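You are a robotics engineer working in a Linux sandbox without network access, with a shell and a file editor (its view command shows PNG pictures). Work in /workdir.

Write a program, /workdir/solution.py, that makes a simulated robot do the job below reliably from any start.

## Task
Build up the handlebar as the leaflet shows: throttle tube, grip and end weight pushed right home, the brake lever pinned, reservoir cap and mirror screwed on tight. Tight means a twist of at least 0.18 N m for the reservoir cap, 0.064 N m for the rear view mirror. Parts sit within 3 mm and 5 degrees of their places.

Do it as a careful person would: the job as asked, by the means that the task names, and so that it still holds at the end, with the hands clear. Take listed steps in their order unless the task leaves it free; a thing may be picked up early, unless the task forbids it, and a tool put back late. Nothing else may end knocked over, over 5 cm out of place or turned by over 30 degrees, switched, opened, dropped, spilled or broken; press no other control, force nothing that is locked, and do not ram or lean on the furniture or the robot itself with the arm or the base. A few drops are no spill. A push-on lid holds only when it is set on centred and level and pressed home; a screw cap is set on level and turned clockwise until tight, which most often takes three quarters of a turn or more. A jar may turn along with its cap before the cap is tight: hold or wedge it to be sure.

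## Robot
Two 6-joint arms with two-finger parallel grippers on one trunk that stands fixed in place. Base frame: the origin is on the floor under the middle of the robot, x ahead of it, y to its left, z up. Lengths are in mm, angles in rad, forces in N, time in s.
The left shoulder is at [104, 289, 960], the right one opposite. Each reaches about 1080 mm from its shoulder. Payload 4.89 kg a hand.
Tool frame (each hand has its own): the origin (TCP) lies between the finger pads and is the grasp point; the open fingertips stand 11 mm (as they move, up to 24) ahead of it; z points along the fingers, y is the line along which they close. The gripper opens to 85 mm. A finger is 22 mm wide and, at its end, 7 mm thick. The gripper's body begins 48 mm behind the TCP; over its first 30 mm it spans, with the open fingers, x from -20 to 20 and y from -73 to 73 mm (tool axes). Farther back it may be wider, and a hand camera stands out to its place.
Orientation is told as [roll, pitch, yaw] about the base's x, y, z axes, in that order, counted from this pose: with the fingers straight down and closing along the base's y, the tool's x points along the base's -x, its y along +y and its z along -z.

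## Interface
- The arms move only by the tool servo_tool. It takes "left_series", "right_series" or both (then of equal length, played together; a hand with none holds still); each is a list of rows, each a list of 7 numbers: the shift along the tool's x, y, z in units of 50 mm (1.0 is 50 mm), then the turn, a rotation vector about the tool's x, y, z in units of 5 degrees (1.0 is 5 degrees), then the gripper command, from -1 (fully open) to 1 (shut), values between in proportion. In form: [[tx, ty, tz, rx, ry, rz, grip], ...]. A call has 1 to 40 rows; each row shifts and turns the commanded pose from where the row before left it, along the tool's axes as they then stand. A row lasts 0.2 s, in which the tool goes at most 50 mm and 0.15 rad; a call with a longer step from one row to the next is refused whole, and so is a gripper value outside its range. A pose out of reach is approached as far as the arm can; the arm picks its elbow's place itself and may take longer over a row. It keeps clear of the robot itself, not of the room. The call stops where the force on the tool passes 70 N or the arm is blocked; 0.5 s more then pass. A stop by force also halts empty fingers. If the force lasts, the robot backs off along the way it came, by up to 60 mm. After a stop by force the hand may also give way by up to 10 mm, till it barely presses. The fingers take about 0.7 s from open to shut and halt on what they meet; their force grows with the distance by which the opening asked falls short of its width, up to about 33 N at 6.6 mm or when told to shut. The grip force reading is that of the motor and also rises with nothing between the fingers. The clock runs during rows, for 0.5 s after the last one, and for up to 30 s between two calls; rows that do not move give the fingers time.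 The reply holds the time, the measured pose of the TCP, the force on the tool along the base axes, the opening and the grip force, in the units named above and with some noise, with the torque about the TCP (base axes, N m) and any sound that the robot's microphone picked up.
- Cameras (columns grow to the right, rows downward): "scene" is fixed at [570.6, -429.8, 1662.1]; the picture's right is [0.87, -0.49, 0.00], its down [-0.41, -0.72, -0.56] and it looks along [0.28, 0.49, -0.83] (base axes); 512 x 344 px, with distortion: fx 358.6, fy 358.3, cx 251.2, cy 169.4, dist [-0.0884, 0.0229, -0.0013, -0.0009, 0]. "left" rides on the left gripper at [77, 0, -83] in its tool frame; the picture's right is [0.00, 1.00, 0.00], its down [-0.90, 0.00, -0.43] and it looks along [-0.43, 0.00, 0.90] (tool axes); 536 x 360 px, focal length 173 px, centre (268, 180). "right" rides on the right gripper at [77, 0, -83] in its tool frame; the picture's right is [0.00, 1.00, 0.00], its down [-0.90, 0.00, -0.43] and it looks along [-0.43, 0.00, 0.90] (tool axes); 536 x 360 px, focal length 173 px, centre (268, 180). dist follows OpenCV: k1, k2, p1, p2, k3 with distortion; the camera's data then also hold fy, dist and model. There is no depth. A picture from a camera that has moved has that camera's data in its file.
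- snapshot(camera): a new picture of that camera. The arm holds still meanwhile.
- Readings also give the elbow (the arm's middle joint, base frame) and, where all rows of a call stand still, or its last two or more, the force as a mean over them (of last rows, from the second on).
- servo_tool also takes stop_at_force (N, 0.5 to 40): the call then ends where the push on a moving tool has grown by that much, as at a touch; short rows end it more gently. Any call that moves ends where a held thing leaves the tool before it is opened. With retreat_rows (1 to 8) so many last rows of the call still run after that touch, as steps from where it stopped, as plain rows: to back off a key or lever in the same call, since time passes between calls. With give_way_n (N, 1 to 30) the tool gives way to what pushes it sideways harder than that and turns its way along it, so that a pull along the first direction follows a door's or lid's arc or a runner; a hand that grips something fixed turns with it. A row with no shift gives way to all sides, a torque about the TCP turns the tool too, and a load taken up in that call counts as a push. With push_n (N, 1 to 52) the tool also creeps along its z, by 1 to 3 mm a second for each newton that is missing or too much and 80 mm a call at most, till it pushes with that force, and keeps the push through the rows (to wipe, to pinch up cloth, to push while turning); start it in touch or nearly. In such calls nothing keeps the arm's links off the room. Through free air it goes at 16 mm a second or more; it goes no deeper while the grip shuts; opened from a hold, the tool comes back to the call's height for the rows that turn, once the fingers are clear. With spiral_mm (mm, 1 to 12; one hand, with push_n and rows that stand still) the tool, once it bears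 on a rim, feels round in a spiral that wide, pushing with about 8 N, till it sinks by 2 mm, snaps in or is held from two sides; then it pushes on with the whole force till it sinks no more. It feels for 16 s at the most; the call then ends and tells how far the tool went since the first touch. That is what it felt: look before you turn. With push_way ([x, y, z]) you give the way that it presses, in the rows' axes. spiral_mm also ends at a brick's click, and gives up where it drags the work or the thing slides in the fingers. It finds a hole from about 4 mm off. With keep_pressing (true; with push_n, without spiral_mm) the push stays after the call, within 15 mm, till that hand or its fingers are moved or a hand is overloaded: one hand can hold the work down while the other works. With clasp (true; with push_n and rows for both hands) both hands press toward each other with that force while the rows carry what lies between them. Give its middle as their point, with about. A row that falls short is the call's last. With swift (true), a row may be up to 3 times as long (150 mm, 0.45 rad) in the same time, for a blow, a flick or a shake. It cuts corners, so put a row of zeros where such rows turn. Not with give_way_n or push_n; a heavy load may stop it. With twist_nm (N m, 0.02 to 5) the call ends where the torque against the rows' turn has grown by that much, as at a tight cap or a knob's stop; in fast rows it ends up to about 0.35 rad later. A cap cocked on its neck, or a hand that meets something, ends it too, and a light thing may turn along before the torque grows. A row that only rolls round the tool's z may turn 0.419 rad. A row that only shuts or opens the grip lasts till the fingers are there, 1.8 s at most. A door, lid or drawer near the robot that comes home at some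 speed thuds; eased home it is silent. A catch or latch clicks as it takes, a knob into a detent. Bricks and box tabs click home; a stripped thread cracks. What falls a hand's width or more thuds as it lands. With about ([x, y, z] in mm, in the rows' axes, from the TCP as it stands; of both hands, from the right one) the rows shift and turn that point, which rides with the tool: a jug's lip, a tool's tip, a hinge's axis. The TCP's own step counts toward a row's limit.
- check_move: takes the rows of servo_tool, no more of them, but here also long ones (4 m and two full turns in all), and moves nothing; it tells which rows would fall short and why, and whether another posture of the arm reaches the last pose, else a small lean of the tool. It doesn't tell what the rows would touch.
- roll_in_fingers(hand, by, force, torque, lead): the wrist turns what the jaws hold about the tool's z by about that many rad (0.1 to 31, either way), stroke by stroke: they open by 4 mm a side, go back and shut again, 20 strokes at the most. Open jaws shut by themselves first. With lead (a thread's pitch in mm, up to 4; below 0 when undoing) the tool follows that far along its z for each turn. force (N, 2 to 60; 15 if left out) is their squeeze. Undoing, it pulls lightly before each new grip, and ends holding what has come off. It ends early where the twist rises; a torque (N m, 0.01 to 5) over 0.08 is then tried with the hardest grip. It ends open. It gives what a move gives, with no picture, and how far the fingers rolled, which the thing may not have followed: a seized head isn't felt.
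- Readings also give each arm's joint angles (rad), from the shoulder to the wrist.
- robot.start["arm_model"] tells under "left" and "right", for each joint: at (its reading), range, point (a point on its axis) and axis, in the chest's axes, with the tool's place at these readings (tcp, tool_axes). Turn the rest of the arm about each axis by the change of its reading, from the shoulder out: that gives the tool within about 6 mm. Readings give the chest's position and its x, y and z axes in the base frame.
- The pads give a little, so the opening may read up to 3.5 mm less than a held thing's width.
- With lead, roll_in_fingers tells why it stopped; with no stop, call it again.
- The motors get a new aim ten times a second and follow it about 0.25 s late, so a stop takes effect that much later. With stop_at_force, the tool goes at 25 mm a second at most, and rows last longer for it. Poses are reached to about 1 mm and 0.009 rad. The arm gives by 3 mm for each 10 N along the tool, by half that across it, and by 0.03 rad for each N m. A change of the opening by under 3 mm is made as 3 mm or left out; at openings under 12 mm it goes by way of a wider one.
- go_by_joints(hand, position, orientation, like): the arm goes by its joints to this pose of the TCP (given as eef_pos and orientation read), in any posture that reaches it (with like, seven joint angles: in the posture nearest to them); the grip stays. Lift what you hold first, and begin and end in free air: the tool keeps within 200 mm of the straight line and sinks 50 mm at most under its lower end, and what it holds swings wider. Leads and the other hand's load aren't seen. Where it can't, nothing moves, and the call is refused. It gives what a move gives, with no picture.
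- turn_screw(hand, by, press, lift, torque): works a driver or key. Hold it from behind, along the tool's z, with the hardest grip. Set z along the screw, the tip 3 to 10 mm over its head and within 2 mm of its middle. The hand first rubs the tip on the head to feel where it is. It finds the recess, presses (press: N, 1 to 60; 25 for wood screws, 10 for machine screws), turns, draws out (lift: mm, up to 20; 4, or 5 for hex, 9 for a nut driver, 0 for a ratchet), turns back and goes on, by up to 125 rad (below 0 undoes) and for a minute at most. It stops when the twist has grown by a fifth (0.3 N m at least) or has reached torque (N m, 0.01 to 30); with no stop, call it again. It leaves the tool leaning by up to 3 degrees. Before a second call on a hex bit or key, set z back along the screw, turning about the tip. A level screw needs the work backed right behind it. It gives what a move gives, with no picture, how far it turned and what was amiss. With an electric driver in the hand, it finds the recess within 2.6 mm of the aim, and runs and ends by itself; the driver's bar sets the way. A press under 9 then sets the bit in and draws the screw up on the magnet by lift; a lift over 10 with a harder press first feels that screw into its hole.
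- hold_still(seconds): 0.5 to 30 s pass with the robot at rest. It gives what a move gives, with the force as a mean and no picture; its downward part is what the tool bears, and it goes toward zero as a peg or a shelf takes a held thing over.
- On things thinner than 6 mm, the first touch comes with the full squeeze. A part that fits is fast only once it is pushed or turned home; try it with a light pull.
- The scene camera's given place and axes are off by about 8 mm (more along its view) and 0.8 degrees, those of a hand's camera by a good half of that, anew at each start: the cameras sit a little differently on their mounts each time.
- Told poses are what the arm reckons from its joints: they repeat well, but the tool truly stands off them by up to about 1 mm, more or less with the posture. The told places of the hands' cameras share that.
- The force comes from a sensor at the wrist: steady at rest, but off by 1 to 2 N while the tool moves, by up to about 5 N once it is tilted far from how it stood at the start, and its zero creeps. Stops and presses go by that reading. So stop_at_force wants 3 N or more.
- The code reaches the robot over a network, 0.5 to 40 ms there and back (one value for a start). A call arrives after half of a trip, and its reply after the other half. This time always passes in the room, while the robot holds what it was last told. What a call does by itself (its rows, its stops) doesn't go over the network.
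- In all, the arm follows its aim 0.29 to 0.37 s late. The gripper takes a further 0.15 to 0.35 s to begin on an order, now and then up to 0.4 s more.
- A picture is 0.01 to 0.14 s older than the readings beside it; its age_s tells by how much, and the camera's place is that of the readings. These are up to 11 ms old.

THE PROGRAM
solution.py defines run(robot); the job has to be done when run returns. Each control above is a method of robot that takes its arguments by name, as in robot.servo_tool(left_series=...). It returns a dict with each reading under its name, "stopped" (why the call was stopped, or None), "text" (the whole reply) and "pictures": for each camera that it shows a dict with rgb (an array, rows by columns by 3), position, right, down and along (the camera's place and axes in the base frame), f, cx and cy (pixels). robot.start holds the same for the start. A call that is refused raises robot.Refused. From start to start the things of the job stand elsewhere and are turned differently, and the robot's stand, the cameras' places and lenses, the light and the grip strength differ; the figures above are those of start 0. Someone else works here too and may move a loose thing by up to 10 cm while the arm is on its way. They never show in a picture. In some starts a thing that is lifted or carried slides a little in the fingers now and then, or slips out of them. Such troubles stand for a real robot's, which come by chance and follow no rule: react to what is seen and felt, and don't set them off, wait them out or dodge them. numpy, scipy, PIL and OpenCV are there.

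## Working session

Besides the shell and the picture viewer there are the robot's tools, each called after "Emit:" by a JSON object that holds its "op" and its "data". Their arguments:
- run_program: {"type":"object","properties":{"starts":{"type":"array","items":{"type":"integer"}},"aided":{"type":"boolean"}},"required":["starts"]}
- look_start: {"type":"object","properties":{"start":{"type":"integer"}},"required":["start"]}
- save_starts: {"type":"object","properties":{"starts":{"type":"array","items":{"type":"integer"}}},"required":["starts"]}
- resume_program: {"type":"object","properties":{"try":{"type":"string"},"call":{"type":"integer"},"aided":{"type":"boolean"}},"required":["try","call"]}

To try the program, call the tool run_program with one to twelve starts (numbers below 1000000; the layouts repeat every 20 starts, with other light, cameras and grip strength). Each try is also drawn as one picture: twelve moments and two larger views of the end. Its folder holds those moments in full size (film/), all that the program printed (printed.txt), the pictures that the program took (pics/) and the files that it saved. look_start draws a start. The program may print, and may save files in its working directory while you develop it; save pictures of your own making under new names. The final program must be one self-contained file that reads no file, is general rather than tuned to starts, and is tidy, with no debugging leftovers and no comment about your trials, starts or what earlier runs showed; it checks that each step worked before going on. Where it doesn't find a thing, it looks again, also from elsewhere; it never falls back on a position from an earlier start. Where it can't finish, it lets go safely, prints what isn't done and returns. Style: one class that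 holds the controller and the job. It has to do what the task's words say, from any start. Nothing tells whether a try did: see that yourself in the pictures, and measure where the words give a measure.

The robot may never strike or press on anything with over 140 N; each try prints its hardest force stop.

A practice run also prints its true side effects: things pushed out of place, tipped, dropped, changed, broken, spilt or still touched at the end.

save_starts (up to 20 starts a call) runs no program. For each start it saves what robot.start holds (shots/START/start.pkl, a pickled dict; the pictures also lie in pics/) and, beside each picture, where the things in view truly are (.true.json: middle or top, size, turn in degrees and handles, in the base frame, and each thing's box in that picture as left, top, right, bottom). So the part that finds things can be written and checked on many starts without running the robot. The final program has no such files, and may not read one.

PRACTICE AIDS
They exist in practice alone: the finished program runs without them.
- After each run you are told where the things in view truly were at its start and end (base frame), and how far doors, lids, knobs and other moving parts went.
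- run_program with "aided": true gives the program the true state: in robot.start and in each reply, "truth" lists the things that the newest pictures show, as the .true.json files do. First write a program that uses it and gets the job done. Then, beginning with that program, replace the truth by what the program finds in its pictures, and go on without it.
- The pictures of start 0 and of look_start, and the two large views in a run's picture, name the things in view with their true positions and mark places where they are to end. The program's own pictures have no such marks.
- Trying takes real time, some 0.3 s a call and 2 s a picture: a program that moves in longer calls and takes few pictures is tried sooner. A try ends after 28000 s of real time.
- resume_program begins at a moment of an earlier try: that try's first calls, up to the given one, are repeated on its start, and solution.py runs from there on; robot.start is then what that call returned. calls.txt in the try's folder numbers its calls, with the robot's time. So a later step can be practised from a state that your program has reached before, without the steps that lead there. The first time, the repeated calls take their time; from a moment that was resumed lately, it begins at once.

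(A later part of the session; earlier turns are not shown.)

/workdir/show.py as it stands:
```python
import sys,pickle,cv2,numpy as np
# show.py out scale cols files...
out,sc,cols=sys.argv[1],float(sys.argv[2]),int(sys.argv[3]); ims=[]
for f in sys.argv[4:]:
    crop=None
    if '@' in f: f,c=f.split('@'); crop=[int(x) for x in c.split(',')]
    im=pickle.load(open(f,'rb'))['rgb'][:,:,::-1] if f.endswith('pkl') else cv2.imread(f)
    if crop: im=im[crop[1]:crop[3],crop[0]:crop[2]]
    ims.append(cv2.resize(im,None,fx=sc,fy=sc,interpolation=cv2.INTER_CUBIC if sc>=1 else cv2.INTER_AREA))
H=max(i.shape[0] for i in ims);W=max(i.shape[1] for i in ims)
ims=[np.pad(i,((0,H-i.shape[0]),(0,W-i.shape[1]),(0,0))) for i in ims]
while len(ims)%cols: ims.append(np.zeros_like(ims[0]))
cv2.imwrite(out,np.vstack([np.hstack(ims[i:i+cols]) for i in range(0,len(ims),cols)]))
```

Emit:
{"op": "run_program", "data": {"starts": [9], "aided": true}}

```text
start 9: the program ran to its end; ended at 189 s after 79 calls; force stops 0; side effects: none; picture: runs/031_start9/film.png
truly, at the start (base frame, mm): throttle tube middle [709.0, -288.0, 782.0], turned -39.0 degrees; rubber grip middle [709.0, 200.0, 786.0], turned -119.0 degrees; bar end weight middle [689.0, -126.0, 776.0], turned -93.0 degrees; brake lever middle [911.0, -265.0, 770.0], turned -90.0 degrees; pivot pin middle [974.0, -115.0, 756.0], turned -118.0 degrees; rubber diaphragm middle [777.0, 249.0, 760.0], turned -164.0 degrees; diaphragm plate middle [813.0, 320.0, 759.0], turned 178.0 degrees; reservoir cap middle [869.0, 195.0, 763.0], turned -90.0 degrees; rear view mirror middle [929.0, 265.0, 835.0], turned -90.0 degrees
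truly, at the end (base frame, mm): throttle tube middle [804.0, -83.0, 833.0], turned 0.0 degrees; rubber grip middle [739.0, 90.0, 773.0], turned -6.0 degrees; bar end weight middle [689.0, -126.0, 776.0], turned -93.0 degrees; brake lever middle [911.0, -265.0, 770.0], turned -90.0 degrees; pivot pin middle [974.0, -115.0, 756.0], turned -118.0 degrees; reservoir cap middle [869.0, 195.0, 763.0], turned -90.0 degrees; rear view mirror middle [929.0, 265.0, 835.0], turned -90.0 degrees; handlebar board middle [804.0, -30.0, 761.0], turned -90.0 degrees; handlebar middle [819.0, -4.0, 812.0], turned -90.0 degrees; handlebar leaflet middle [1142.0, 18.0, 873.0], turned -79.0 degrees
CRASH ~^^^^^^^^^^^^^^^^^^^^^^^^^^^^^^^^^^^^^^^^^^^^^^
  File "solution.py", line 1200, in g
    try: r = f(s, *a, **kw)
             ~^^^^^^^^^^^^^
  File "solution.py", line 1025, in check_hold
    raise RuntimeError(f"the {name} is not in the {hand} hand")
RuntimeError: the grip is not in the left hand
```

```bash
cd /workdir; sed -n '10,40p' runs/031_start9/log.txt | cut -c1-200; python3 show.py v/a.png 1 3 runs/031_start9/v0{19,20,21,28,29,30}.pkl
```

```text
[33 v14 90s] tube locate at [ -94.8 -257.9   28. ] tilt 90 s.74/125,.69/110 ERR [ 0.4 -0.1 -0.3] tilt 90
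[36 v15 99s] tube confirm at [ -95.2 -258.2   28.3] tilt 90 s.72/126,.66/111,.68/140 ERR [-0.  -0.4  0. ] tilt 90
[38 v16 102s] tube confirm at [ -95.2 -258.1   28.4] tilt 90 s.72/127,.66/110,.67/140,.70/163 ERR [ 0.  -0.3  0.1] tilt 90
[40 v17 103s] tube confirm at [ -95.3 -258.2   28.5] tilt 90 s.71/119,.66/112,.68/140,.69/163,.69/163 ERR [-0.1 -0.5  0.2] tilt 90
[41 v17 105s] tube take at [ -94.2 -258.2   28.5] tilt 90 s.71/119,.66/112,.68/140,.69/163,.69/163 r w26.5 F[-0.4 -0.3  0.4]
[43 v18 107s] tube check_hold at [ -94.9 -258.6   65.8] tilt 91 s.59/142 r w26.5 F[-0.1  0.2 -0.1] ERR [-0.7 -0.8 -1.6] tilt 90
[47 v20 116s] tube check_hold off [  1.2   0.1 143.5] 0.6 s.54/133,.47/98 r w26.5 F[ 0.   0.1 -0.4] ERR [ 0.2 -0.5 -0. ] tilt 89
[48 v20 118s] tube line_up off [  0.5  -0.6 142.3] 0.2 s.54/133,.47/98 r w26.5 F[0.5 0.1 0. ]
[49 v20 126s] tube push True off [-0.2 -0.9  0.7] 0.1 s.54/133,.47/98 r w26.5 F[-0.5 -1.5 -0.4]
[49 v20 126s] tube feed off [-0.2 -0.9  0.7] 0.1 s.54/133,.47/98 r w26.5 F[-0.5 -1.5 -0.4]
[50 v20 128s] tube push False off [-0.4 -1.2  0.6] 0.3 s.54/133,.47/98 r w26.0 F[ -2.6 -11.7   1. ]
[51 v20 129s] tube push False off [-0.9 -1.2  0.3] 0.6 s.54/133,.47/98 r w26.0 F[ -0.9 -22.3   1.8]
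[52 v20 130s] tube push False off [-1.3 -1.3 -1.9] 1.0 s.54/133,.47/98 r w26.0 F[ -1.5 -25.8   0.6]
[54 v20 134s] tube let_go off [-1.3 -1.3 -1.9] 1.0 s.54/133,.47/98
[59 v22 147s] tube locate off [-0.  -0.7 -0.2] 0.2 s.65/110,.76/102 ERR [0.1 0.2 0.9] tilt 90
== tube cpu 6
[64 v24 158s] grip locate at [-95.3 230.1  32.1] tilt 90 s.68/130,.73/118 ERR [-0.1 -0.1 -0.2] tilt 90
[67 v25 166s] grip confirm at [-95.2 230.1  32.2] tilt 90 s.68/128,.73/119,.64/130 ERR [-0.  -0.2 -0.1] tilt 90
[69 v26 168s] grip confirm at [-95.3 230.1  32.4] tilt 90 s.68/129,.72/121,.63/132,.62/163 ERR [-0.1 -0.2  0.1] tilt 90
[71 v27 170s] grip confirm at [-95.3 230.   32.5] tilt 90 s.68/129,.72/118,.63/133,.62/167,.61/158 ERR [-0.1 -0.2  0.2] tilt 90
[72 v27 172s] grip take at [-95.8 230.   31.9] tilt 90 s.68/129,.72/118,.63/133,.62/167,.61/158 l w32.4 F[ 0.4 -0.2 -0.1]
[74 v28 174s] grip check_hold at [-85.1 229.8  63.7] tilt 90 s.57/121 l w32.4 F[ 1.3 -0.4 -1. ] ERR [ 3.1 -1.5 -2.6] tilt 90
[79 v30 189s] grip check_hold FAILED the grip is not in the left hand off [ -1.1  -0.8 134. ] 1.2 s.07/139,.08/129 l w32.4 F[ 1.1 -0.6  0. ] ERR [  62.7 -308.7   61. ] tilt 92
[79 v30 189s] grip line_up FAILED the grip is not in the left hand off [ -1.1  -0.8 134. ] 1.2 s.07/139,.08/129 l w32.4 F[ 1.1 -0.6  0. ] ERR [  62.7 -308.7   61. ] tilt 92
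== grip cpu 3
Traceback (most recent call last):
  File "solution.py", line 1211, in run
    if STATE is None: h.run()
                      ~~~~~^^
  File "solution.py", line 1151, in run
    self.build(name)
```

View /workdir/v/a.png

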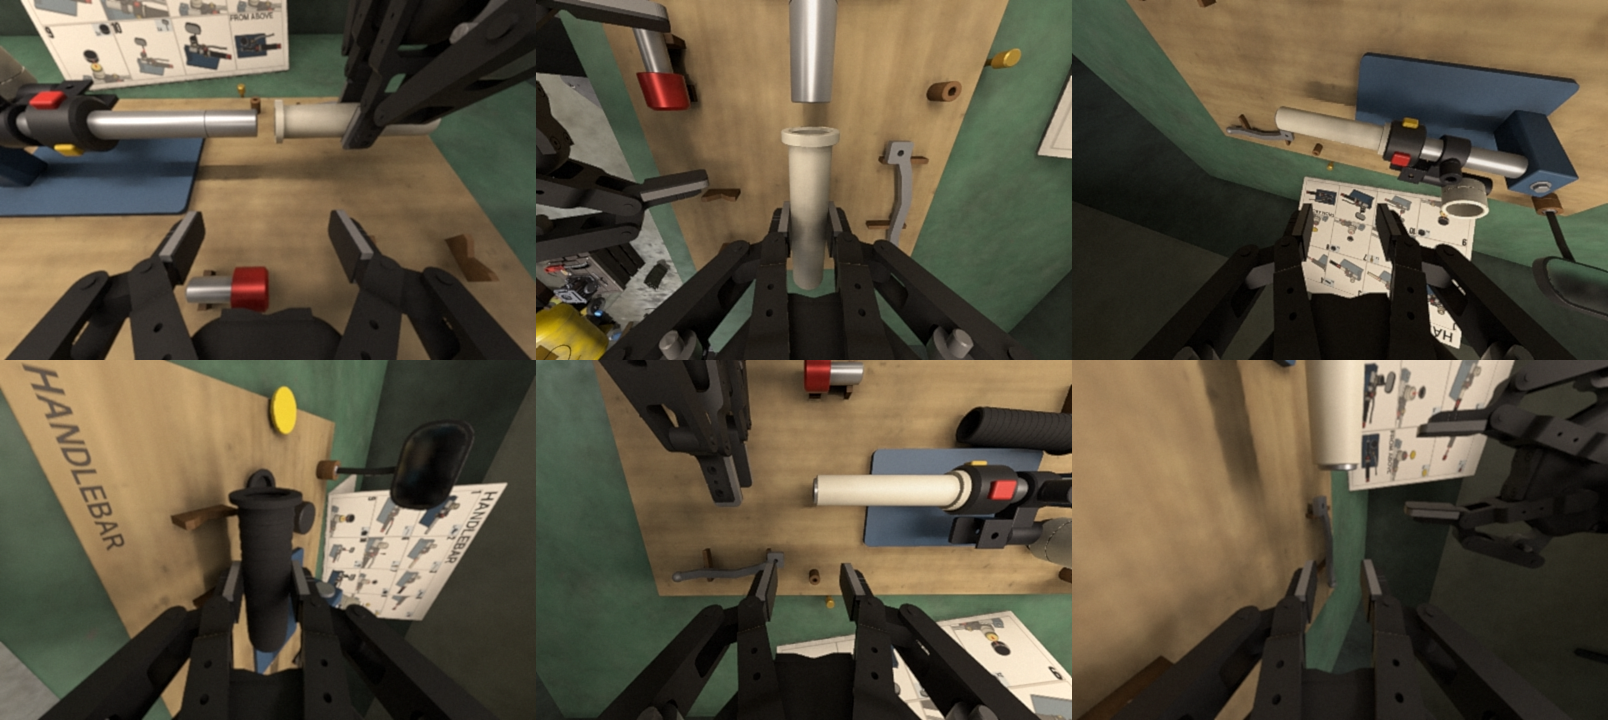

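```bash
cd /workdir; cat dev/base.py | head -64; for i in 4 5 6 7 8 9 10; do echo "--- e$i"; cat dev/e$i.py; done
```

```text
import numpy as np, cv2, pickle, time
from scipy.spatial.transform import Rotation as Rot

R0 = np.diag([-1.0, 1.0, -1.0])
def unit(v):
    v = np.asarray(v, float); return v / np.linalg.norm(v)
def rpy(r=0, p=0, y=0):
    return Rot.from_euler('xyz', [r, p, y], degrees=True).as_matrix() @ R0
def frame(z, x):
    z = unit(z); x = unit(np.asarray(x, float) - z * np.dot(x, z)); return np.column_stack([x, np.cross(z, x), z])
CAM = np.array([77.0, 0, -83]); CAMA = unit([-0.431, 0, 0.9024]); CAMD = unit([-0.9024, 0, -0.431])
def campose(pos, along, down):
    a = unit(along); d = unit(np.asarray(down, float) - a * np.dot(down, a))
    C = np.column_stack([np.cross(d, a), d, a]); T = np.column_stack([[0, 1, 0], CAMD, CAMA])
    R = C @ T.T
    return np.asarray(pos, float) - R @ CAM, R

class Dev:
    def __init__(s, robot):
        s.r = robot; s.last = robot.start; s.grip = {'left': -1.0, 'right': -1.0}; s.n = 0
        s.rd = dict(robot.start)
    def upd(s, o):
        s.last = o; s.rd.update({k: v for k, v in o.items() if k != 'pictures'}); return o
    def pose(s, h):
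        return np.array(s.rd[h + '_eef_pos'], float), Rot.from_euler('xyz', s.rd[h + '_orientation']).as_matrix() @ R0
    def F(s, h): return np.array(s.rd[h + '_contact_force'])
    def rows(s, h, p1, R1, step=45, ang=0.14, start=None):
        p0, Ra = start if start is not None else s.pose(h)
        if R1 is None: R1 = Ra
        rv = Rot.from_matrix(Ra.T @ R1).as_rotvec(); d = np.asarray(p1, float) - p0
        n = max(1, int(np.ceil(max(np.linalg.norm(d) / step, np.linalg.norm(rv) / ang))))
        out = []
        for i in range(n):
            Ri = Ra @ Rot.from_rotvec(rv * i / n).as_matrix()
            out.append([*(Ri.T @ d / n / 50), *(np.degrees(rv / n) / 5), s.grip[h]])
        return [[float(x) for x in r] for r in out]
    def servo(s, h, rows, **k):
        return s.upd(s.r.servo_tool(**{h + '_series': rows}, **k))
    def move(s, h, p, R=None, step=45, ang=0.14, v=True, **k):
        rows = s.rows(h, p, R, step, ang)
        for i in range(0, len(rows), 40):
            o = s.servo(h, rows[i:i + 40], **k)
            if o['stopped']: break
        q, Q = s.pose(h)
        if v: print(f"move {h} t={o['time_s']} to {np.round(p,1)} err {np.round(q-p,1)} rot {np.round(Rot.from_matrix(Q@(Q if R is None else R).T).as_rotvec(degrees=True),2)} F {s.F(h)} M {s.rd[h+'_moment']} w {s.rd[h+'_grip_width']} stop {o['stopped']}")
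        return o
    def width(s, h, w, n=1):
        s.grip[h] = float(np.clip(1 - 2 * w / 85.0, -1, 1))
        o = s.servo(h, [[0, 0, 0, 0, 0, 0, s.grip[h]]] * n)
        print('grip', h, w, s.rd[h + '_grip_width'], s.rd[h + '_finger_force'], s.F(h), o['time_s'])
        return o
    def snap(s, c, name=None):
        o = s.upd(s.r.snapshot(camera=c)); p = dict(o['pictures'][c])
        if c != 'scene': p['tcp'], p['R'] = s.pose(c); p['w'] = s.rd[c + '_grip_width']
        p['truth'] = o.get('truth')
        s.n += 1
        if name: pickle.dump(p, open(f'{name}.pkl', 'wb'))
        return p
    def look(s, h, pos, target, down, name=None):
        p, R = campose(pos, np.asarray(target, float) - pos, down)
        s.move(h, p, R); return s.snap(h, name)
--- e4
def run(robot):
    np.set_printoptions(precision=2, suppress=True, linewidth=170)
    d = Dev(robot); B = np.array([804, -30, 754.]); h = 'right'
    p0, R0_ = d.pose(h)
    cmd = (p0, R0_)
    def go(p, R, step=45, extra=0, tag='', **k):
        nonlocal cmd
        rows = d.rows(h, np.array(p, float), R, step, start=cmd) + [[0, 0, 0, 0, 0, 0, -1]] * extra
        o = d.servo(h, rows, **k); cmd = (np.array(p, float), R); q, Q = d.pose(h)
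        print(tag, np.array(p) - B, 'err', q - p, Rot.from_matrix(Q @ R.T).as_rotvec(degrees=True), o['time_s'])
    R = rpy(0, 0, 90); c = B + [0, -200, 150]
    go(c, R)
    for i in range(3):
        go(c + [0, 0, 20], R, tag='up'); go(c, R, tag='back')
    for i in range(3):
        go(c + [0, 3, 0], R, tag='side'); go(c, R, tag='back')
    for i in range(1, 12): go(c + [.25 * i, 0, 0], R, tag='x')
    for i in range(1, 6): go(c + [2.75 - .6 * i, 0, 0], R, tag='-x')
    for i in range(1, 7): go(c + [0, 0, -2 * i], R, tag='z')
    for i in range(1, 5): go(c + [0, 0, -12 - 5 * i], R, step=.5, tag='zslow')
    for i in range(1, 5): go(c + [0, 0, -32 + 5 * i], R, step=.5, tag='zforce', stop_at_force=5)
    for i in range(1, 5): go(c + [0, 5 * i, -12], R, step=5, extra=3, tag='extra')
    for i in range(1, 7): go(c + [0, 20, -12], rpy(0, .2 * i, 90), tag='rot')
--- e5
def run(robot):
    d = D2(robot); B = np.array([804, -30, 754.]); h = 'right'; R = rpy(0, 0, -90)
    d.go('left', [560, 480, 1100], rpy())
    def slide(name, pick, y0, y1, y2, zoff, F):
        d.go(h, B + pick + [0, 0, 130], R); d.width(h, 55)
        d.go(h, B + pick + [0, 0, zoff + 20], R); d.snap(h, name + '0'); d.go(h, B + pick + [0, 0, zoff], R); d.width(h, 0); d.say(h, 'gripped'); d.snap(h, name + '1')
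        d.go(h, B + pick + [0, 0, 130], R); d.go(h, B + [-95, y0 - 10, 160], R)
        d.go(h, B + [0, y0 - 10, 80 + zoff], R); d.go(h, B + [0, y0, 80 + zoff], R); d.say(h, 'pre'); d.snap(h, name + '2'); d.truth(name)
        d.go(h, B + [0, y1, 80 + zoff], R, step=2, stop_at_force=6); d.say(h, 'enter')
        for y in np.linspace(y1, y2, 6)[1:]:
            d.go(h, B + [0, y, 80 + zoff], R, step=4, stop_at_force=F); d.say(h, 'slide')
            if d.last['stopped']: break
        d.snap(h, name + '3'); d.truth(name)
        d.width(h, 55); d.say(h, 'open'); d.go(h, d.pose(h)[0] + [0, 0, 80], R); d.snap(h, name + '4'); d.truth(name)
    slide('tube', np.array([-95, -258, 28]), -187, -168, -44, 8, 25)
    slide('grip', np.array([-95, 222, 32]), -190, -170, -55, 8, 35)
    slide('weight', np.array([-115, -112, 22]), -170, -155, -122, 14, 35)
--- e6
def run(robot):
    d = D2(robot); B = np.array([804, -30, 754.]); h = 'right'; R = rpy(0, 0, -90)
    pick = np.array([-95, 230, 32]); zoff = 8
    d.go(h, B + pick + [0, 0, 150], R); d.width(h, 55)
    d.go(h, B + pick + [0, 0, zoff + 20], R); d.go(h, B + pick + [0, 0, zoff], R)
    for w in [40, 31, 28, 25, 22, 19, 16, 13, 45, 29]: d.width(h, w)
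    d.go(h, B + pick + [0, 0, 120], R, step=15); d.say(h, 'lifted'); d.truth('grip'); d.go(h, B + [-95, -200, 150], R, step=20); d.say(h, 'carried');  d.truth('grip')
    L = 'left'; d.go(L, B + [0, 156, 220], R); d.width(L, 50); d.go(L, B + [0, 156, 120], R); d.go(L, B + [0, 156, 97], R, stop_at_force=5); d.width(L, 0); d.say(L, 'hold')
    d.go(h, B + [0, -200, 80 + zoff], R, step=15); d.go(h, B + [0, -184, 80 + zoff], R, step=8); d.say(h, 'pre'); d.snap(h, 'g2'); d.truth('grip')
    for y in [-178, -174, -170, -165, -150, -130, -110, -90, -70, -55]:
        d.go(h, B + [0, y, 80 + zoff], R, step=3, stop_at_force=12); d.say(h, 'slide'); d.truth('grip')
        if d.last['stopped']: break
    d.snap(h, 'g3'); d.say(L, 'hold')
--- e7
def run(robot):
    d = D2(robot); B = np.array([804, -30, 754.]); h = 'right'; R = rpy(0, 0, -90); L = 'left'
    d.grip[h] = 1 - 2 * 29 / 85
    z = 89.7
    d.go(h, B + [0, -190, z], R); d.go(h, B + [0, -184, z], R); d.say(h, 'pre'); d.truth('grip')
    for y in [-180, -177, -175, -173, -171, -169, -165, -160, -150, -130, -110, -90, -70, -55]:
        d.go(h, B + [0, y, z], R, step=2, stop_at_force=25); d.say(h, 'slide'); d.truth('grip')
        if d.last['stopped']: break
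    d.snap(h, 'g3'); d.say(L, 'hold')
--- e8
def run(robot):
    d = D2(robot); B = np.array([804, -30, 754.]); h = 'right'; R = rpy(0, 0, -90); L = 'left'
    pick = np.array([-95, 233, 32]); zoff = 6
    d.go(h, B + pick + [0, 0, 150], R); d.width(h, 55)
    d.go(h, B + pick + [0, 0, zoff + 20], R); d.go(h, B + pick + [0, 0, zoff], R); d.width(h, 24)
    d.go(h, B + pick + [0, 0, 120], R, step=15); d.say(h, 'lifted'); d.truth('grip'); d.go(h, B + [-95, -200, 150], R, step=25); d.say(h, 'carried');  d.truth('grip')
    d.go(L, B + [0, 156, 220], R); d.width(L, 50); d.go(L, B + [0, 156, 120], R); d.go(L, B + [0, 156, 97], R, stop_at_force=5); d.width(L, 0); d.say(L, 'hold')
    Rr = Rot.from_euler('y', -70, degrees=True).as_matrix() @ R; off = -zoff * Rr[:, 2]
    d.go(h, B + [0, -200, 110] + off, Rr, step=15); d.go(h, B + [0, -190, 80] + off, Rr, step=8); d.say(h, 'pre'); d.truth('grip'); d.snap(h, 'g1')
    for w in [30, 34]:
        d.width(h, w, 3); d.truth('grip'); d.snap(h, f'gw{w}')
    for y in [-180, -176, -173, -170, -167, -164, -160]:
        d.go(h, B + [0, y, 80] + off, Rr, step=2); d.say(h, 'slide'); d.truth('grip')
    d.snap(h, 'g2')
    d.width(h, 0); d.truth('grip')
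    for y in [-150, -130, -110, -90, -70, -60, -55, -50, -47]:
        d.go(h, B + [0, y, 80] + off, Rr, step=5, stop_at_force=35); d.say(h, 'push'); d.truth('grip')
        if d.last['stopped']: break
    d.snap(h, 'g3'); d.say(L, 'hold')
--- e9
def run(robot):
    d = D2(robot); B = np.array([804, -30, 754.]); h = 'right'; R = rpy(0, 0, -90); L = 'left'
    roll = lambda a: Rot.from_euler('y', -a, degrees=True).as_matrix() @ R
    pick = np.array([-95, 233, 32]); zoff = 2; R1 = roll(55); R2 = roll(72)
    d.go(h, B + [-95, 0, 180], R); d.go(h, B + pick + [-50, 0, 100], R1); d.width(h, 45)
    d.go(h, B + pick - 30 * R1[:, 2], R1); d.go(h, B + pick - zoff * R1[:, 2], R1, stop_at_force=8); d.say(h, 'at'); d.width(h, 32.5, 3); d.truth('grip'); d.snap(h, 'g0')
    d.go(h, B + pick + [0, 0, 30], R1, step=5); d.say(h, 'lifted'); d.truth('grip')
    d.go(h, B + pick + [0, 0, 60], R2, step=5, ang=.05); d.say(h, 'rolled'); d.truth('grip')
    d.go(h, B + [-95, -200, 92], R2, step=15); d.say(h, 'carried');  d.truth('grip')
    off = -zoff * R2[:, 2]
    d.go(h, B + [0, -190, 80] + off, R2, step=8); d.say(h, 'pre'); c = d.truth('grip'); d.snap(h, 'g1')
    off = d.pose(h)[0] - B - c; off[1] = 0
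    if np.linalg.norm(off) > 25: return
    for y in [-180, -176, -173, -170, -167, -164, -160]:
        d.go(h, B + [0, y, 80.3] + off, R2, step=2); d.say(h, 'slide'); c = d.truth('grip')
        if c[2] < 60: return
    d.snap(h, 'g2')
    d.go(L, B + [0, 156, 220], R); d.width(L, 50); d.go(L, B + [0, 156, 120], R); d.go(L, B + [0, 156, 97], R, stop_at_force=5); d.width(L, 0); d.say(L, 'hold')
    d.width(h, 0); d.truth('grip')
    for y in [-150, -130, -110, -90, -70, -60, -55, -50, -47]:
        d.go(h, B + [0, y, 80.3] + off, R2, step=5, stop_at_force=35); d.say(h, 'push'); d.truth('grip')
        if d.last['stopped']: break
    d.snap(h, 'g3'); d.say(L, 'hold')
--- e10
def run(robot):
    d = D2(robot); B = np.array([804, -30, 754.]); h = 'right'; R = rpy(0, 0, -90); L = 'left'
    p, Q = d.pose(h)
    d.go(h, p + [0, -6, 0], None, step=2, stop_at_force=14); d.say(h, 'pull'); d.truth('grip tube')
    d.go(h, p + [0, 6, 0], None, step=2, stop_at_force=35); d.say(h, 'push'); d.truth('grip tube')
    p, Q = d.pose(h)
    d.go(h, p + [0, -6, 0], None, step=2, stop_at_force=14); d.say(h, 'pull'); d.truth('grip tube')
    d.width(h, 55); d.go(h, d.pose(h)[0] - 60 * Q[:, 2] + [0, 0, 20]); d.truth('grip tube handlebar'); d.say(L, 'hold')
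    d.go(h, B + [-115, -112, 120], R); d.go(h, B + [-115, -112, 50], R); d.go(h, B + [-115, -112, 34], R); d.width(h, 0); d.say(h, 'gripped')
    d.go(h, B + [-115, -112, 110], R); c = d.truth('weight'); off = d.pose(h)[0] - B - c; print(off)
    d.go(h, B + [-115, -180, 110], R); g = d.truth('grip'); ax = np.array([g[0], 0, 80.3])
    d.go(h, B + ax + [0, -160, 0] + off, R); d.say(h, 'pre'); d.snap(h, 'w1')
    for y in [-150, -144, -138, -132, -126, -122, -119, -116, -113, -110]:
        d.go(h, B + ax + [0, y, 0] + off, R, step=3, stop_at_force=30); d.say(h, 'slide'); d.truth('weight')
        if d.last['stopped']: break
    p, Q = d.pose(h); d.snap(h, 'w2')
    d.go(h, p + [0, -6, 0], None, step=2, stop_at_force=14); d.say(h, 'pull'); d.truth('weight')
    d.go(h, p + [0, 6, 0], None, step=2, stop_at_force=35); d.say(h, 'push'); d.truth('weight')
    d.width(h, 55); d.go(h, d.pose(h)[0] + [0, 0, 80]); d.truth('weight handlebar')
```

```bash
cd /workdir; for d in runs/00[4-9]* runs/01[0-4]*; do echo "--- $d"; cut -c1-210 $d/printed.txt | head -14; done | head -120; tail -12 runs/031_start9/calls.txt | cut -c1-200
```

```text
--- runs/004_start9
move left t=1.7 to [ 560  480 1100] err [0.5 0.5 0.7] rot [-0.17  0.   -0.11] F [ 0.2 -0.3  0.1] M [0.07, 0.02, 0.02] w 85.1 stop None
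move right t=4.2 to [ 800  -30 1050] err [-0.1  1.  -0.5] rot [-0.06  0.11 -0.11] F [-0.1  0.2  0.3] M [-0.03, -0.02, 0.01] w 85.1 stop None
move right t=6.2 to [1028.1  -78.   948.4] err [-11.5   1.4   5.4] rot [ 0.23  1.06 -0.12] F [-0.7  0.   0.6] M [-0.02, -0.05, -0.04] w 85.1 stop None
move right t=7.2 to [1034.   -52.   856.1] err [-17.4 -22.8  86.5] rot [ 0.87 -5.65  1.8 ] F [-0.4  0.   0.7] M [-0.02, 0.0, -0.03] w 85.1 stop None
move right t=8.9 to [ 820  -30 1000] err [0.9 0.2 0.9] rot [-0.   -0.23 -0.11] F [ 0.2 -0.2  0.1] M [0.03, 0.05, 0.0] w 85.1 stop None
move right t=10.2 to [830  10 915] err [-1.2  0.1 -0.1] rot [-0.11  0.57  0.  ] F [-0.2  0.5  0.1] M [-0.06, -0.04, 0.01] w 85.1 stop None
move right t=13.3 to [ 830 -100  915] err [0.5 0.  0. ] rot [ 0.   0.  -0.1] F [0.1 0.2 0.2] M [-0.02, 0.04, 0.01] w 85.1 stop None
move right t=14.5 to [870 -60 850] err [-0.7 -0.4  0.7] rot [-0.11  0.11 -0.1 ] F [-0.1 -0.1  0.2] M [0.02, -0.03, 0.0] w 85.1 stop None
move right t=16.1 to [870 -70 830] err [ 1.   0.  -0.8] rot [ 0.02 -0.1  -0.05] F [2.5 3.7 0.9] M [-0.39, 0.0, -0.09] w 84.9 stop None
move right t=17.6 to [ 880 -200  900] err [ 0.3  1.1 -0.4] rot [0.29 0.11 0.07] F [-0.6  0.1 -0.3] M [-0.04, -0.08, 0.01] w 85.1 stop None
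move right t=19.1 to [ 804 -200  840] err [ 0.1 -1.2  0.4] rot [-0.55 -0.15  0.1 ] F [-0.7  2.6  1.3] M [-0.39, -0.1, -0.07] w 85.1 stop None
move right t=22.3 to [ 850 -260  900] err [-0.5  0.  -0.8] rot [0.4  0.23 0.11] F [0.1 0.4 0. ] M [-0.06, 0.02, 0.0] w 85.1 stop None
move right t=23.7 to [ 930 -250  815] err [ 0.5 -0.4  0.2] rot [-0.06 -0.17  0.17] F [-0.3  0.1  0.6] M [-0.03, -0.05, 0.0] w 85.1 stop None
move right t=25.1 to [ 930 -120  815] err [0.7 0.2 0. ] rot [-0.11  0.16 -0.26] F [ 0.2 -0.3  0.6] M [0.04, 0.05, -0.01] w 85.1 stop None
--- runs/005_start9
move left t=1.8 to [ 560  480 1100] err [ 0.4  0.7 -0.1] rot [-0.17  0.   -0.11] F [ 0.4 -0.4  0.3] M [0.09, 0.05, 0.02] w 85.1 stop None
move right t=4.9 to [ 804. -230. 1004.] err [-0.4  0.4  0.4] rot [-0.    0.17  0.13] F [0.1 0.1 0.2] M [-0.02, -0.01, 0.02] w 85.1 stop None
[803.5, -229.7, 1004.4] [0.001, 0.0, 1.571] [0.1, -0.2, -0.2] [0.02, 0.01, 0.02] 85.1
[803.5, -229.7, 1004.3] [0.001, 0.0, 1.571] [0.1, 0.1, -0.1] [-0.02, 0.02, 0.01] 85.1
[803.5, -229.7, 1004.4] [0.001, 0.0, 1.571] [-0.3, 0.1, -0.4] [-0.03, -0.04, 0.02] 85.1
[803.5, -229.7, 1004.4] [0.001, 0.0, 1.571] [-0.2, 0.1, 0.1] [-0.02, -0.03, 0.02] 85.1
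[ 803.5 -229.7 1004.4]
[ 803.5 -229.7 1004.4]
[ 803.5 -229.7 1004.4]
[ 803.5 -229.7 1004.4] [0.001, 0.0, 1.571]
[ 803.5 -229.7 1004.4] [0.001, 0.0, 1.571]
[ 803.3 -230.9 1004.2] [0.001, 0.0, 1.571]
[ 803.3 -230.9 1004.2] [0.001, 0.0, 1.571]
[ 803.3 -230.9 1004.2] [0.001, 0.0, 1.571]
--- runs/006_start9
 [   0. -200.  150.] err [ 0.1  0.2 -0.3] [-0.29 -0.    0.01] 3.1
up [   0. -200.  170.] err [-0.1  0.2 -0.2] [-0.17 -0.11 -0.1 ] 4.1
back [   0. -200.  150.] err [0.1 0.2 0.2] [-0.17 -0.11 -0.1 ] 5.0
up [   0. -200.  170.] err [-0.1  0.2 -0.9] [-0.17 -0.11 -0.1 ] 5.9
back [   0. -200.  150.] err [-0.4  0.5 -0.1] [-0.17 -0.11 -0.1 ] 6.8
up [   0. -200.  170.] err [-0.3  0.  -0.6] [-0.17 -0.11 -0.1 ] 7.7
back [   0. -200.  150.] err [-0.2  0.  -0.1] [-0.17 -0.11 -0.1 ] 8.6
side [   0. -197.  150.] err [-0.4  0.5 -0.3] [-0.29 -0.11 -0.1 ] 9.5
back [   0. -200.  150.] err [-0.5  0.3 -0.4] [-0.17 -0.11 -0.1 ] 10.4
side [   0. -197.  150.] err [-0.2  0.1 -0.3] [-0.29 -0.11 -0.1 ] 11.4
back [   0. -200.  150.] err [-0.3  0.3 -0.3] [-0.17 -0.11 -0.1 ] 12.3
side [   0. -197.  150.] err [-0.2  0.2 -0.3] [-0.29 -0.11 -0.1 ] 13.2
back [   0. -200.  150.] err [-0.4  0.9 -0.4] [-0.17 -0.11 -0.1 ] 14.1
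x [   0.25 -200.    150.  ] err [-0.55  0.8  -0.3 ] [-0.17 -0.11 -0.1 ] 15.0
--- runs/007_start9
grip right 55 55.2 0.1 [0.  0.1 0. ] 6.2
grip right 0 26.5 38.6 [0.3 0.1 0.5] 9.9
gripped t=9.9 [ -95.4 -258.9   35.6] [  0.17   0.11 -90.3 ] F [0.3 0.1 0.5] M [-0.02, 0.01, 0.03] w 26.5 38.6 []
pre t=14.6 [   0.  -187.1   87.7] [ -0.17  -0.52 -89.78] F [ 0.1 -0.1 -0.2] M [0.02, 0.0, -0.01] w 26.5 38.8 []
   TRUE throttle tube [   0. -186.   80.] -37.0 89 [62. 98.]
enter t=17.4 [   0.3 -168.    87.5] [  0.17   0.11 -90.13] F [ 0.  -0.2  0. ] M [0.03, 0.01, 0.02] w 26.5 38.6 []
slide t=19.5 [  -0.1 -143.4   88.4] [  0.17   0.11 -90.13] F [-0.1  0.  -0.1] M [0.0, -0.03, 0.0] w 26.5 39.0 []
slide t=21.6 [   0.3 -118.6   87.9] [  0.17   0.11 -90.13] F [-0.1 -0.5 -0.1] M [0.07, -0.04, 0.0] w 26.5 38.4 []
slide t=23.8 [  0.1 -93.7  87.5] [ -0.29   0.17 -89.61] F [ 0.4  0.  -0.3] M [0.0, 0.02, 0.0] w 26.5 39.0 []
slide t=25.9 [ -0.1 -68.1  88.2] [ -0.23  -0.17 -89.9 ] F [ 0.2 -0.7  0.3] M [0.09, -0.05, -0.03] w 26.0 38.6 []
slide t=28.0 [  0.3 -53.3  87.7] [  0.11  -0.63 -90.3 ] F [ -0.5 -21.7   0.8] M [0.03, 0.06, 0.13] w 26.5 38.2 []
   TRUE throttle tube [  0. -53.  80.] -2.0 90 [62. 97.]
grip right 55 54.7 0.0 [-0.5 -0.1  0.2] 29.8
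open t=29.8 [  0.2 -52.5  87.8] [  0.11  -0.74 -90.3 ] F [-0.5 -0.1  0.2] M [0.01, -0.08, 0.0] w 54.7 0.0 []
--- runs/008_start9
grip right 55 54.7 0.1 [ 0.1 -0.2  0. ] 34.0
grip right 42 42.1 0.1 [-0.1  0.   0.2] 37.6
grip right 38 38.0 0.0 [0.1 0.1 0.2] 39.2
grip right 35 34.7 0.1 [0.  0.2 0.1] 40.9
grip right 32 32.0 0.7 [0.4 0.5 0.8] 42.5
lifted t=44.2 [-94.7 228.1 181.8] [  0.    0.  -89.9] F [ 0.1  0.4 -0.6] M [-0.05, 0.02, 0.0] w 32.4 0.7 []
grip left 50 50.4 0.0 [-0.3  0.2  0.2] 51.7
grip left 0 34.0 38.7 [1.2 0.2 0.3] 56.8
hold t=56.8 [ -0.2 156.1  97.1] [  0.17   0.   -90.13] F [1.2 0.2 0.3] M [-0.3, -0.08, 0.03] w 34.0 38.7 []
pre t=59.1 [  -0.7 -186.1   87.9] [ -0.11  -0.11 -89.9 ] F [ 0.6 -0.1 -0.2] M [0.02, 0.07, 0.0] w 32.0 0.1 []
   TRUE rubber grip [-90. -22.  19.] 179.0 92 [-10.  48.]
slide t=60.5 [   0.6 -177.7   87.8] [  0.29   0.23 -89.9 ] F [ 0.  -0.1  0.8] M [0.01, -0.02, 0.01] w 32.0 0.1 []
   TRUE rubber grip [-90. -22.  19.] 179.0 92 [-10.  48.]
slide t=61.6 [  -0.3 -171.8   87.7] [  0.29   0.23 -89.9 ] F [-0.1  0.   0.3] M [0.0, -0.03, 0.0] w 32.0 0.0 []
--- runs/009_start9
grip right 55 54.7 0.1 [0.1 0.1 0.2] 34.1
grip right 40 40.0 0.0 [ 0.4 -0.1  0.5] 37.6
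grip right 31 31.3 0.0 [0.6 0.1 0.6] 38.9
grip right 28 28.3 0.3 [0.7 0.3 1.1] 40.5
grip right 25 23.9 2.8 [0.7 0.1 1.6] 41.8
grip right 22 22.1 3.7 [0.  0.  2.8] 43.1
grip right 19 20.5 6.7 [ 0.1 -0.1  2.5] 45.3
grip right 16 18.9 10.5 [0.9 0.4 2.1] 47.3
grip right 13 17.2 20.4 [1.2 0.5 2.9] 49.3
grip right 45 45.3 0.0 [ 0.2  0.  -0.1] 50.6
grip right 29 28.1 0.9 [-0.3  0.3  0.7] 52.0
lifted t=54.3 [-95.5 230.9 151.6] [  0.06  -0.23 -89.61] F [ 0.  -0.1 -0.6] M [0.02, 0.0, -0.01] w 28.1 0.8 []
   TRUE rubber grip [-96. 231. 142.] -4.0 90 [117. 167.]
carried t=59.4 [ -95.7 -200.5  150.2] [  0.23   0.   -90.01] F [ 0.1  0.4 -0.7] M [-0.05, 0.03, 0.0] w 28.1 1.3 []
--- runs/010_start9
pre t=74.7 [   0.2 -183.4   89.8] [  0.11  -0.11 -90.01] F [ 0.1  0.4 -0.4] M [-0.06, 0.01, 0.0] w 28.1 0.9 []
   TRUE rubber grip [   0. -183.   80.] -3.0 90 [ 55. 105.]
slide t=75.9 [   0.3 -180.1   89.5] [  0.11  -0.11 -90.01] F [ 0.  -0.1 -0.7] M [0.02, -0.02, 0.01] w 28.1 0.8 []
   TRUE rubber grip [   0. -180.   80.] -3.0 90 [ 55. 105.]
slide t=77.0 [  -0.6 -177.5   89.7] [  0.11  -0.11 -90.01] F [ 0.1 -0.5 -0.3] M [0.08, 0.0, 0.0] w 28.1 1.0 []
   TRUE rubber grip [  -1. -177.   80.] -3.0 90 [ 55. 105.]
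slide t=78.2 [   0.4 -175.1   90.1] [ -0.29   0.29 -90.01] F [ 0.1 -0.7 -0.4] M [0.08, -0.01, 0.0] w 28.1 1.1 []
   TRUE rubber grip [   0. -175.   80.] 0.0 90 [ 56. 105.]
slide t=79.3 [  -0.1 -172.7   89.4] [  0.29   0.23 -90.01] F [-0.3 -1.  -0.4] M [-0.01, -0.02, 0.01] w 28.1 0.8 []
   TRUE rubber grip [   0. -175.   76.] 13.0 92 [ 48. 104.]
slide t=80.2 [   0.1 -171.1   89.7] [ -0.23  -0.4  -90.01] F [ 0.4 -1.4 -0.6] M [-0.01, 0.04, -0.02] w 28.1 0.9 []
   TRUE rubber grip [   0. -175.   74.] 22.0 94 [ 44. 104.]
slide t=81.4 [   0.3 -169.7   89.6] [ -0.17   0.11 -90.01] F [-0.3 -2.4 -0.4] M [-0.04, -0.02, 0.01] w 28.8 3.3 []
   TRUE rubber grip [   0. -174.   73.] 30.0 96 [ 41. 105.]
--- runs/011_start9
grip right 55 54.7 0.1 [ 0.1  0.  -0.1] 34.2
grip right 24 24.8 1.9 [0.1 0.4 2. ] 38.0
lifted t=40.3 [-94.6 233.6 151.2] [ -0.11  -0.23 -90.18] F [ 0.   0.2 -0.7] M [-0.03, 0.0, -0.01] w 24.8 3.0 []
   TRUE rubber grip [-95. 231. 143.] -158.0 90 [120. 166.]
carried t=44.7 [ -94.1 -201.4  149.1] [  0.     0.   -89.67] F [ 0.3  0.7 -0.4] M [-0.1, 0.06, 0.0] w 24.8 1.8 []
   TRUE rubber grip [ -94. -204.  141.] -175.0 90 [118. 163.]
grip left 50 50.4 0.1 [-0.2  0.5  0.4] 49.5
grip left 0 34.0 38.7 [-1.9  0.   0.6] 54.4
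hold t=54.4 [ -0.2 156.2  97.8] [ -0.23  -0.11 -89.9 ] F [-1.9  0.   0.6] M [0.07, -0.49, -0.04] w 34.0 38.7 []
pre t=58.7 [  -5.9 -189.9   81.3] [ 70.3   0.  -89.9] F [-0.9  0.9 -0.6] M [-0.08, -0.06, -0.2] w 24.8 2.7 []
   TRUE rubber grip [   3. -192.   78.] 0.0 90 [ 49. 107.]
grip right 30 29.9 0.0 [-1.   1.  -0.3] 61.4
   TRUE rubber grip [  50. -194.   19.] -175.0 92 [-12.  50.]
grip right 34 34.0 0.1 [-1.2  1.2  0.1] 63.0
68 168.3 s servo_tool
69 168.4 s snapshot
70 169.9 s servo_tool
71 169.9 s snapshot
72 171.8 s servo_tool
73 174.5 s servo_tool
74 174.5 s snapshot
75 183.8 s servo_tool
76 184.7 s servo_tool
77 189.2 s servo_tool
78 189.2 s snapshot
79 189.2 s snapshot
```

```bash
cd /workdir; ls runs/011_start9 runs/012_start9 runs/009_start9 | head -50; cut -c1-170 runs/012_start9/printed.txt | head -30; python3 show.py v/a.png 4 3 runs/011_start9/g1.pkl@190,90,350,300 runs/009_start9/g2.pkl@190,90,350,300 runs/012_start9/g1.pkl@190,90,350,300
```

```text
runs/009_start9:
calls.txt
film
film.png
g2.pkl
g3.pkl
pics
printed.txt
solution.py

runs/011_start9:
calls.txt
film
film.png
g1.pkl
g2.pkl
g3.pkl
gw30.pkl
gw34.pkl
pics
printed.txt
solution.py

runs/012_start9:
calls.txt
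film
film.png
g0.pkl
g1.pkl
g2.pkl
g3.pkl
pics
printed.txt
solution.py
grip right 45 44.9 0.0 [-0.7  0.4  0. ] 35.6
at t=38.7 [-99.3 233.6  36.2] [ 55.12   0.23 -90.07] F [-0.6  1.3  2.5] M [-0.02, -0.03, -0.09] w 44.9 0.1 ['stopped in row 1 (right hand): the force on the tool changed 
grip right 32.5 32.9 0.5 [-0.7  0.3  0.3] 40.4
   TRUE rubber grip [-95. 230.  32.] 1.0 90 [10. 54.]
lifted t=42.4 [-95.4 232.2  62.5] [ 55.12   0.23 -90.07] F [-0.8  0.5 -1.1] M [-0.07, -0.13, -0.14] w 32.9 0.5 []
   TRUE rubber grip [-90. 229.  59.] 177.0 90 [36. 82.]
rolled t=44.4 [-94.5 233.3  91.8] [ 71.73  -0.11 -89.78] F [-1.1  0.9 -0.6] M [-0.08, -0.05, -0.22] w 32.9 0.6 []
   TRUE rubber grip [-88. 230.  90.] 0.0 90 [ 63. 117.]
carried t=50.9 [ -96.  -198.9   92.7] [ 71.79  -0.11 -90.18] F [-1.   1.2 -0.5] M [-0.08, -0.03, -0.25] w 32.9 0.6 []
   TRUE rubber grip [ -89. -202.   91.] -1.0 90 [ 64. 118.]
pre t=54.1 [  -1.7 -189.7   81. ] [ 72.31  -0.11 -90.24] F [-1.   1.2 -1. ] M [-0.1, -0.08, -0.24] w 32.9 0.3 []
   TRUE rubber grip [   6. -193.   79.] -1.0 90 [ 52. 106.]
slide t=56.0 [  -7.  -180.1   82.1] [ 72.31   0.4  -89.73] F [-1.2  0.8 -0.6] M [-0.07, -0.08, -0.2] w 32.9 0.1 []
   TRUE rubber grip [   0. -183.   80.] 2.0 90 [ 53. 107.]
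slide t=57.4 [  -7.8 -175.8   82.6] [ 71.68  -0.11 -90.18] F [-0.9  0.9 -0.5] M [-0.07, -0.04, -0.21] w 32.9 0.5 []
   TRUE rubber grip [  -1. -179.   81.] -1.0 90 [ 54. 107.]
slide t=58.5 [  -7.5 -173.1   82.5] [ 71.68  -0.11 -89.84] F [-1.   1.1 -0.9] M [-0.08, -0.09, -0.23] w 32.9 0.8 []
   TRUE rubber grip [  -1. -176.   80.] 0.0 90 [ 54. 107.]
slide t=59.7 [  -7.8 -169.8   82.1] [ 72.19  -0.11 -89.78] F [-1.  0. -1.] M [-0.07, -0.09, -0.17] w 33.1 0.6 []
   TRUE rubber grip [   0. -173.   80.] -1.0 90 [ 53. 107.]
slide t=60.8 [  -7.5 -167.7   81.9] [ 72.19  -0.11 -90.3 ] F [-1.1  0.7 -0.6] M [-0.07, -0.05, -0.17] w 32.9 0.6 []
   TRUE rubber grip [   0. -171.   80.] -2.0 90 [ 53. 106.]
slide t=62.0 [  -8.4 -163.3   82.6] [ 72.19   0.4  -90.3 ] F [-0.8  0.8 -1. ] M [-0.08, -0.07, -0.22] w 33.1 1.1 []
   TRUE rubber grip [   0. -168.   80.] 4.0 91 [ 53. 107.]
slide t=63.1 [  -7.  -159.8   82.9] [ 71.79  -0.17 -89.78] F [-1.4  0.8 -0.8] M [-0.06, -0.07, -0.2] w 33.1 1.2 []
   TRUE rubber grip [   2. -164.   80.] 4.0 90 [ 54. 106.]
grip left 50 50.4 0.0 [0.1 0.1 0.2] 69.5
grip left 0 34.0 39.0 [-2.   0.2  0.2] 74.5
hold t=74.5 [  0.  156.4  96.9] [ -0.34   0.11 -90.07] F [-2.   0.2  0.2] M [-0.01, -0.49, 0.01] w 34.0 39.0 []
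grip right 0 34.0 38.1 [-1.   0.9 -0.5] 76.0
```

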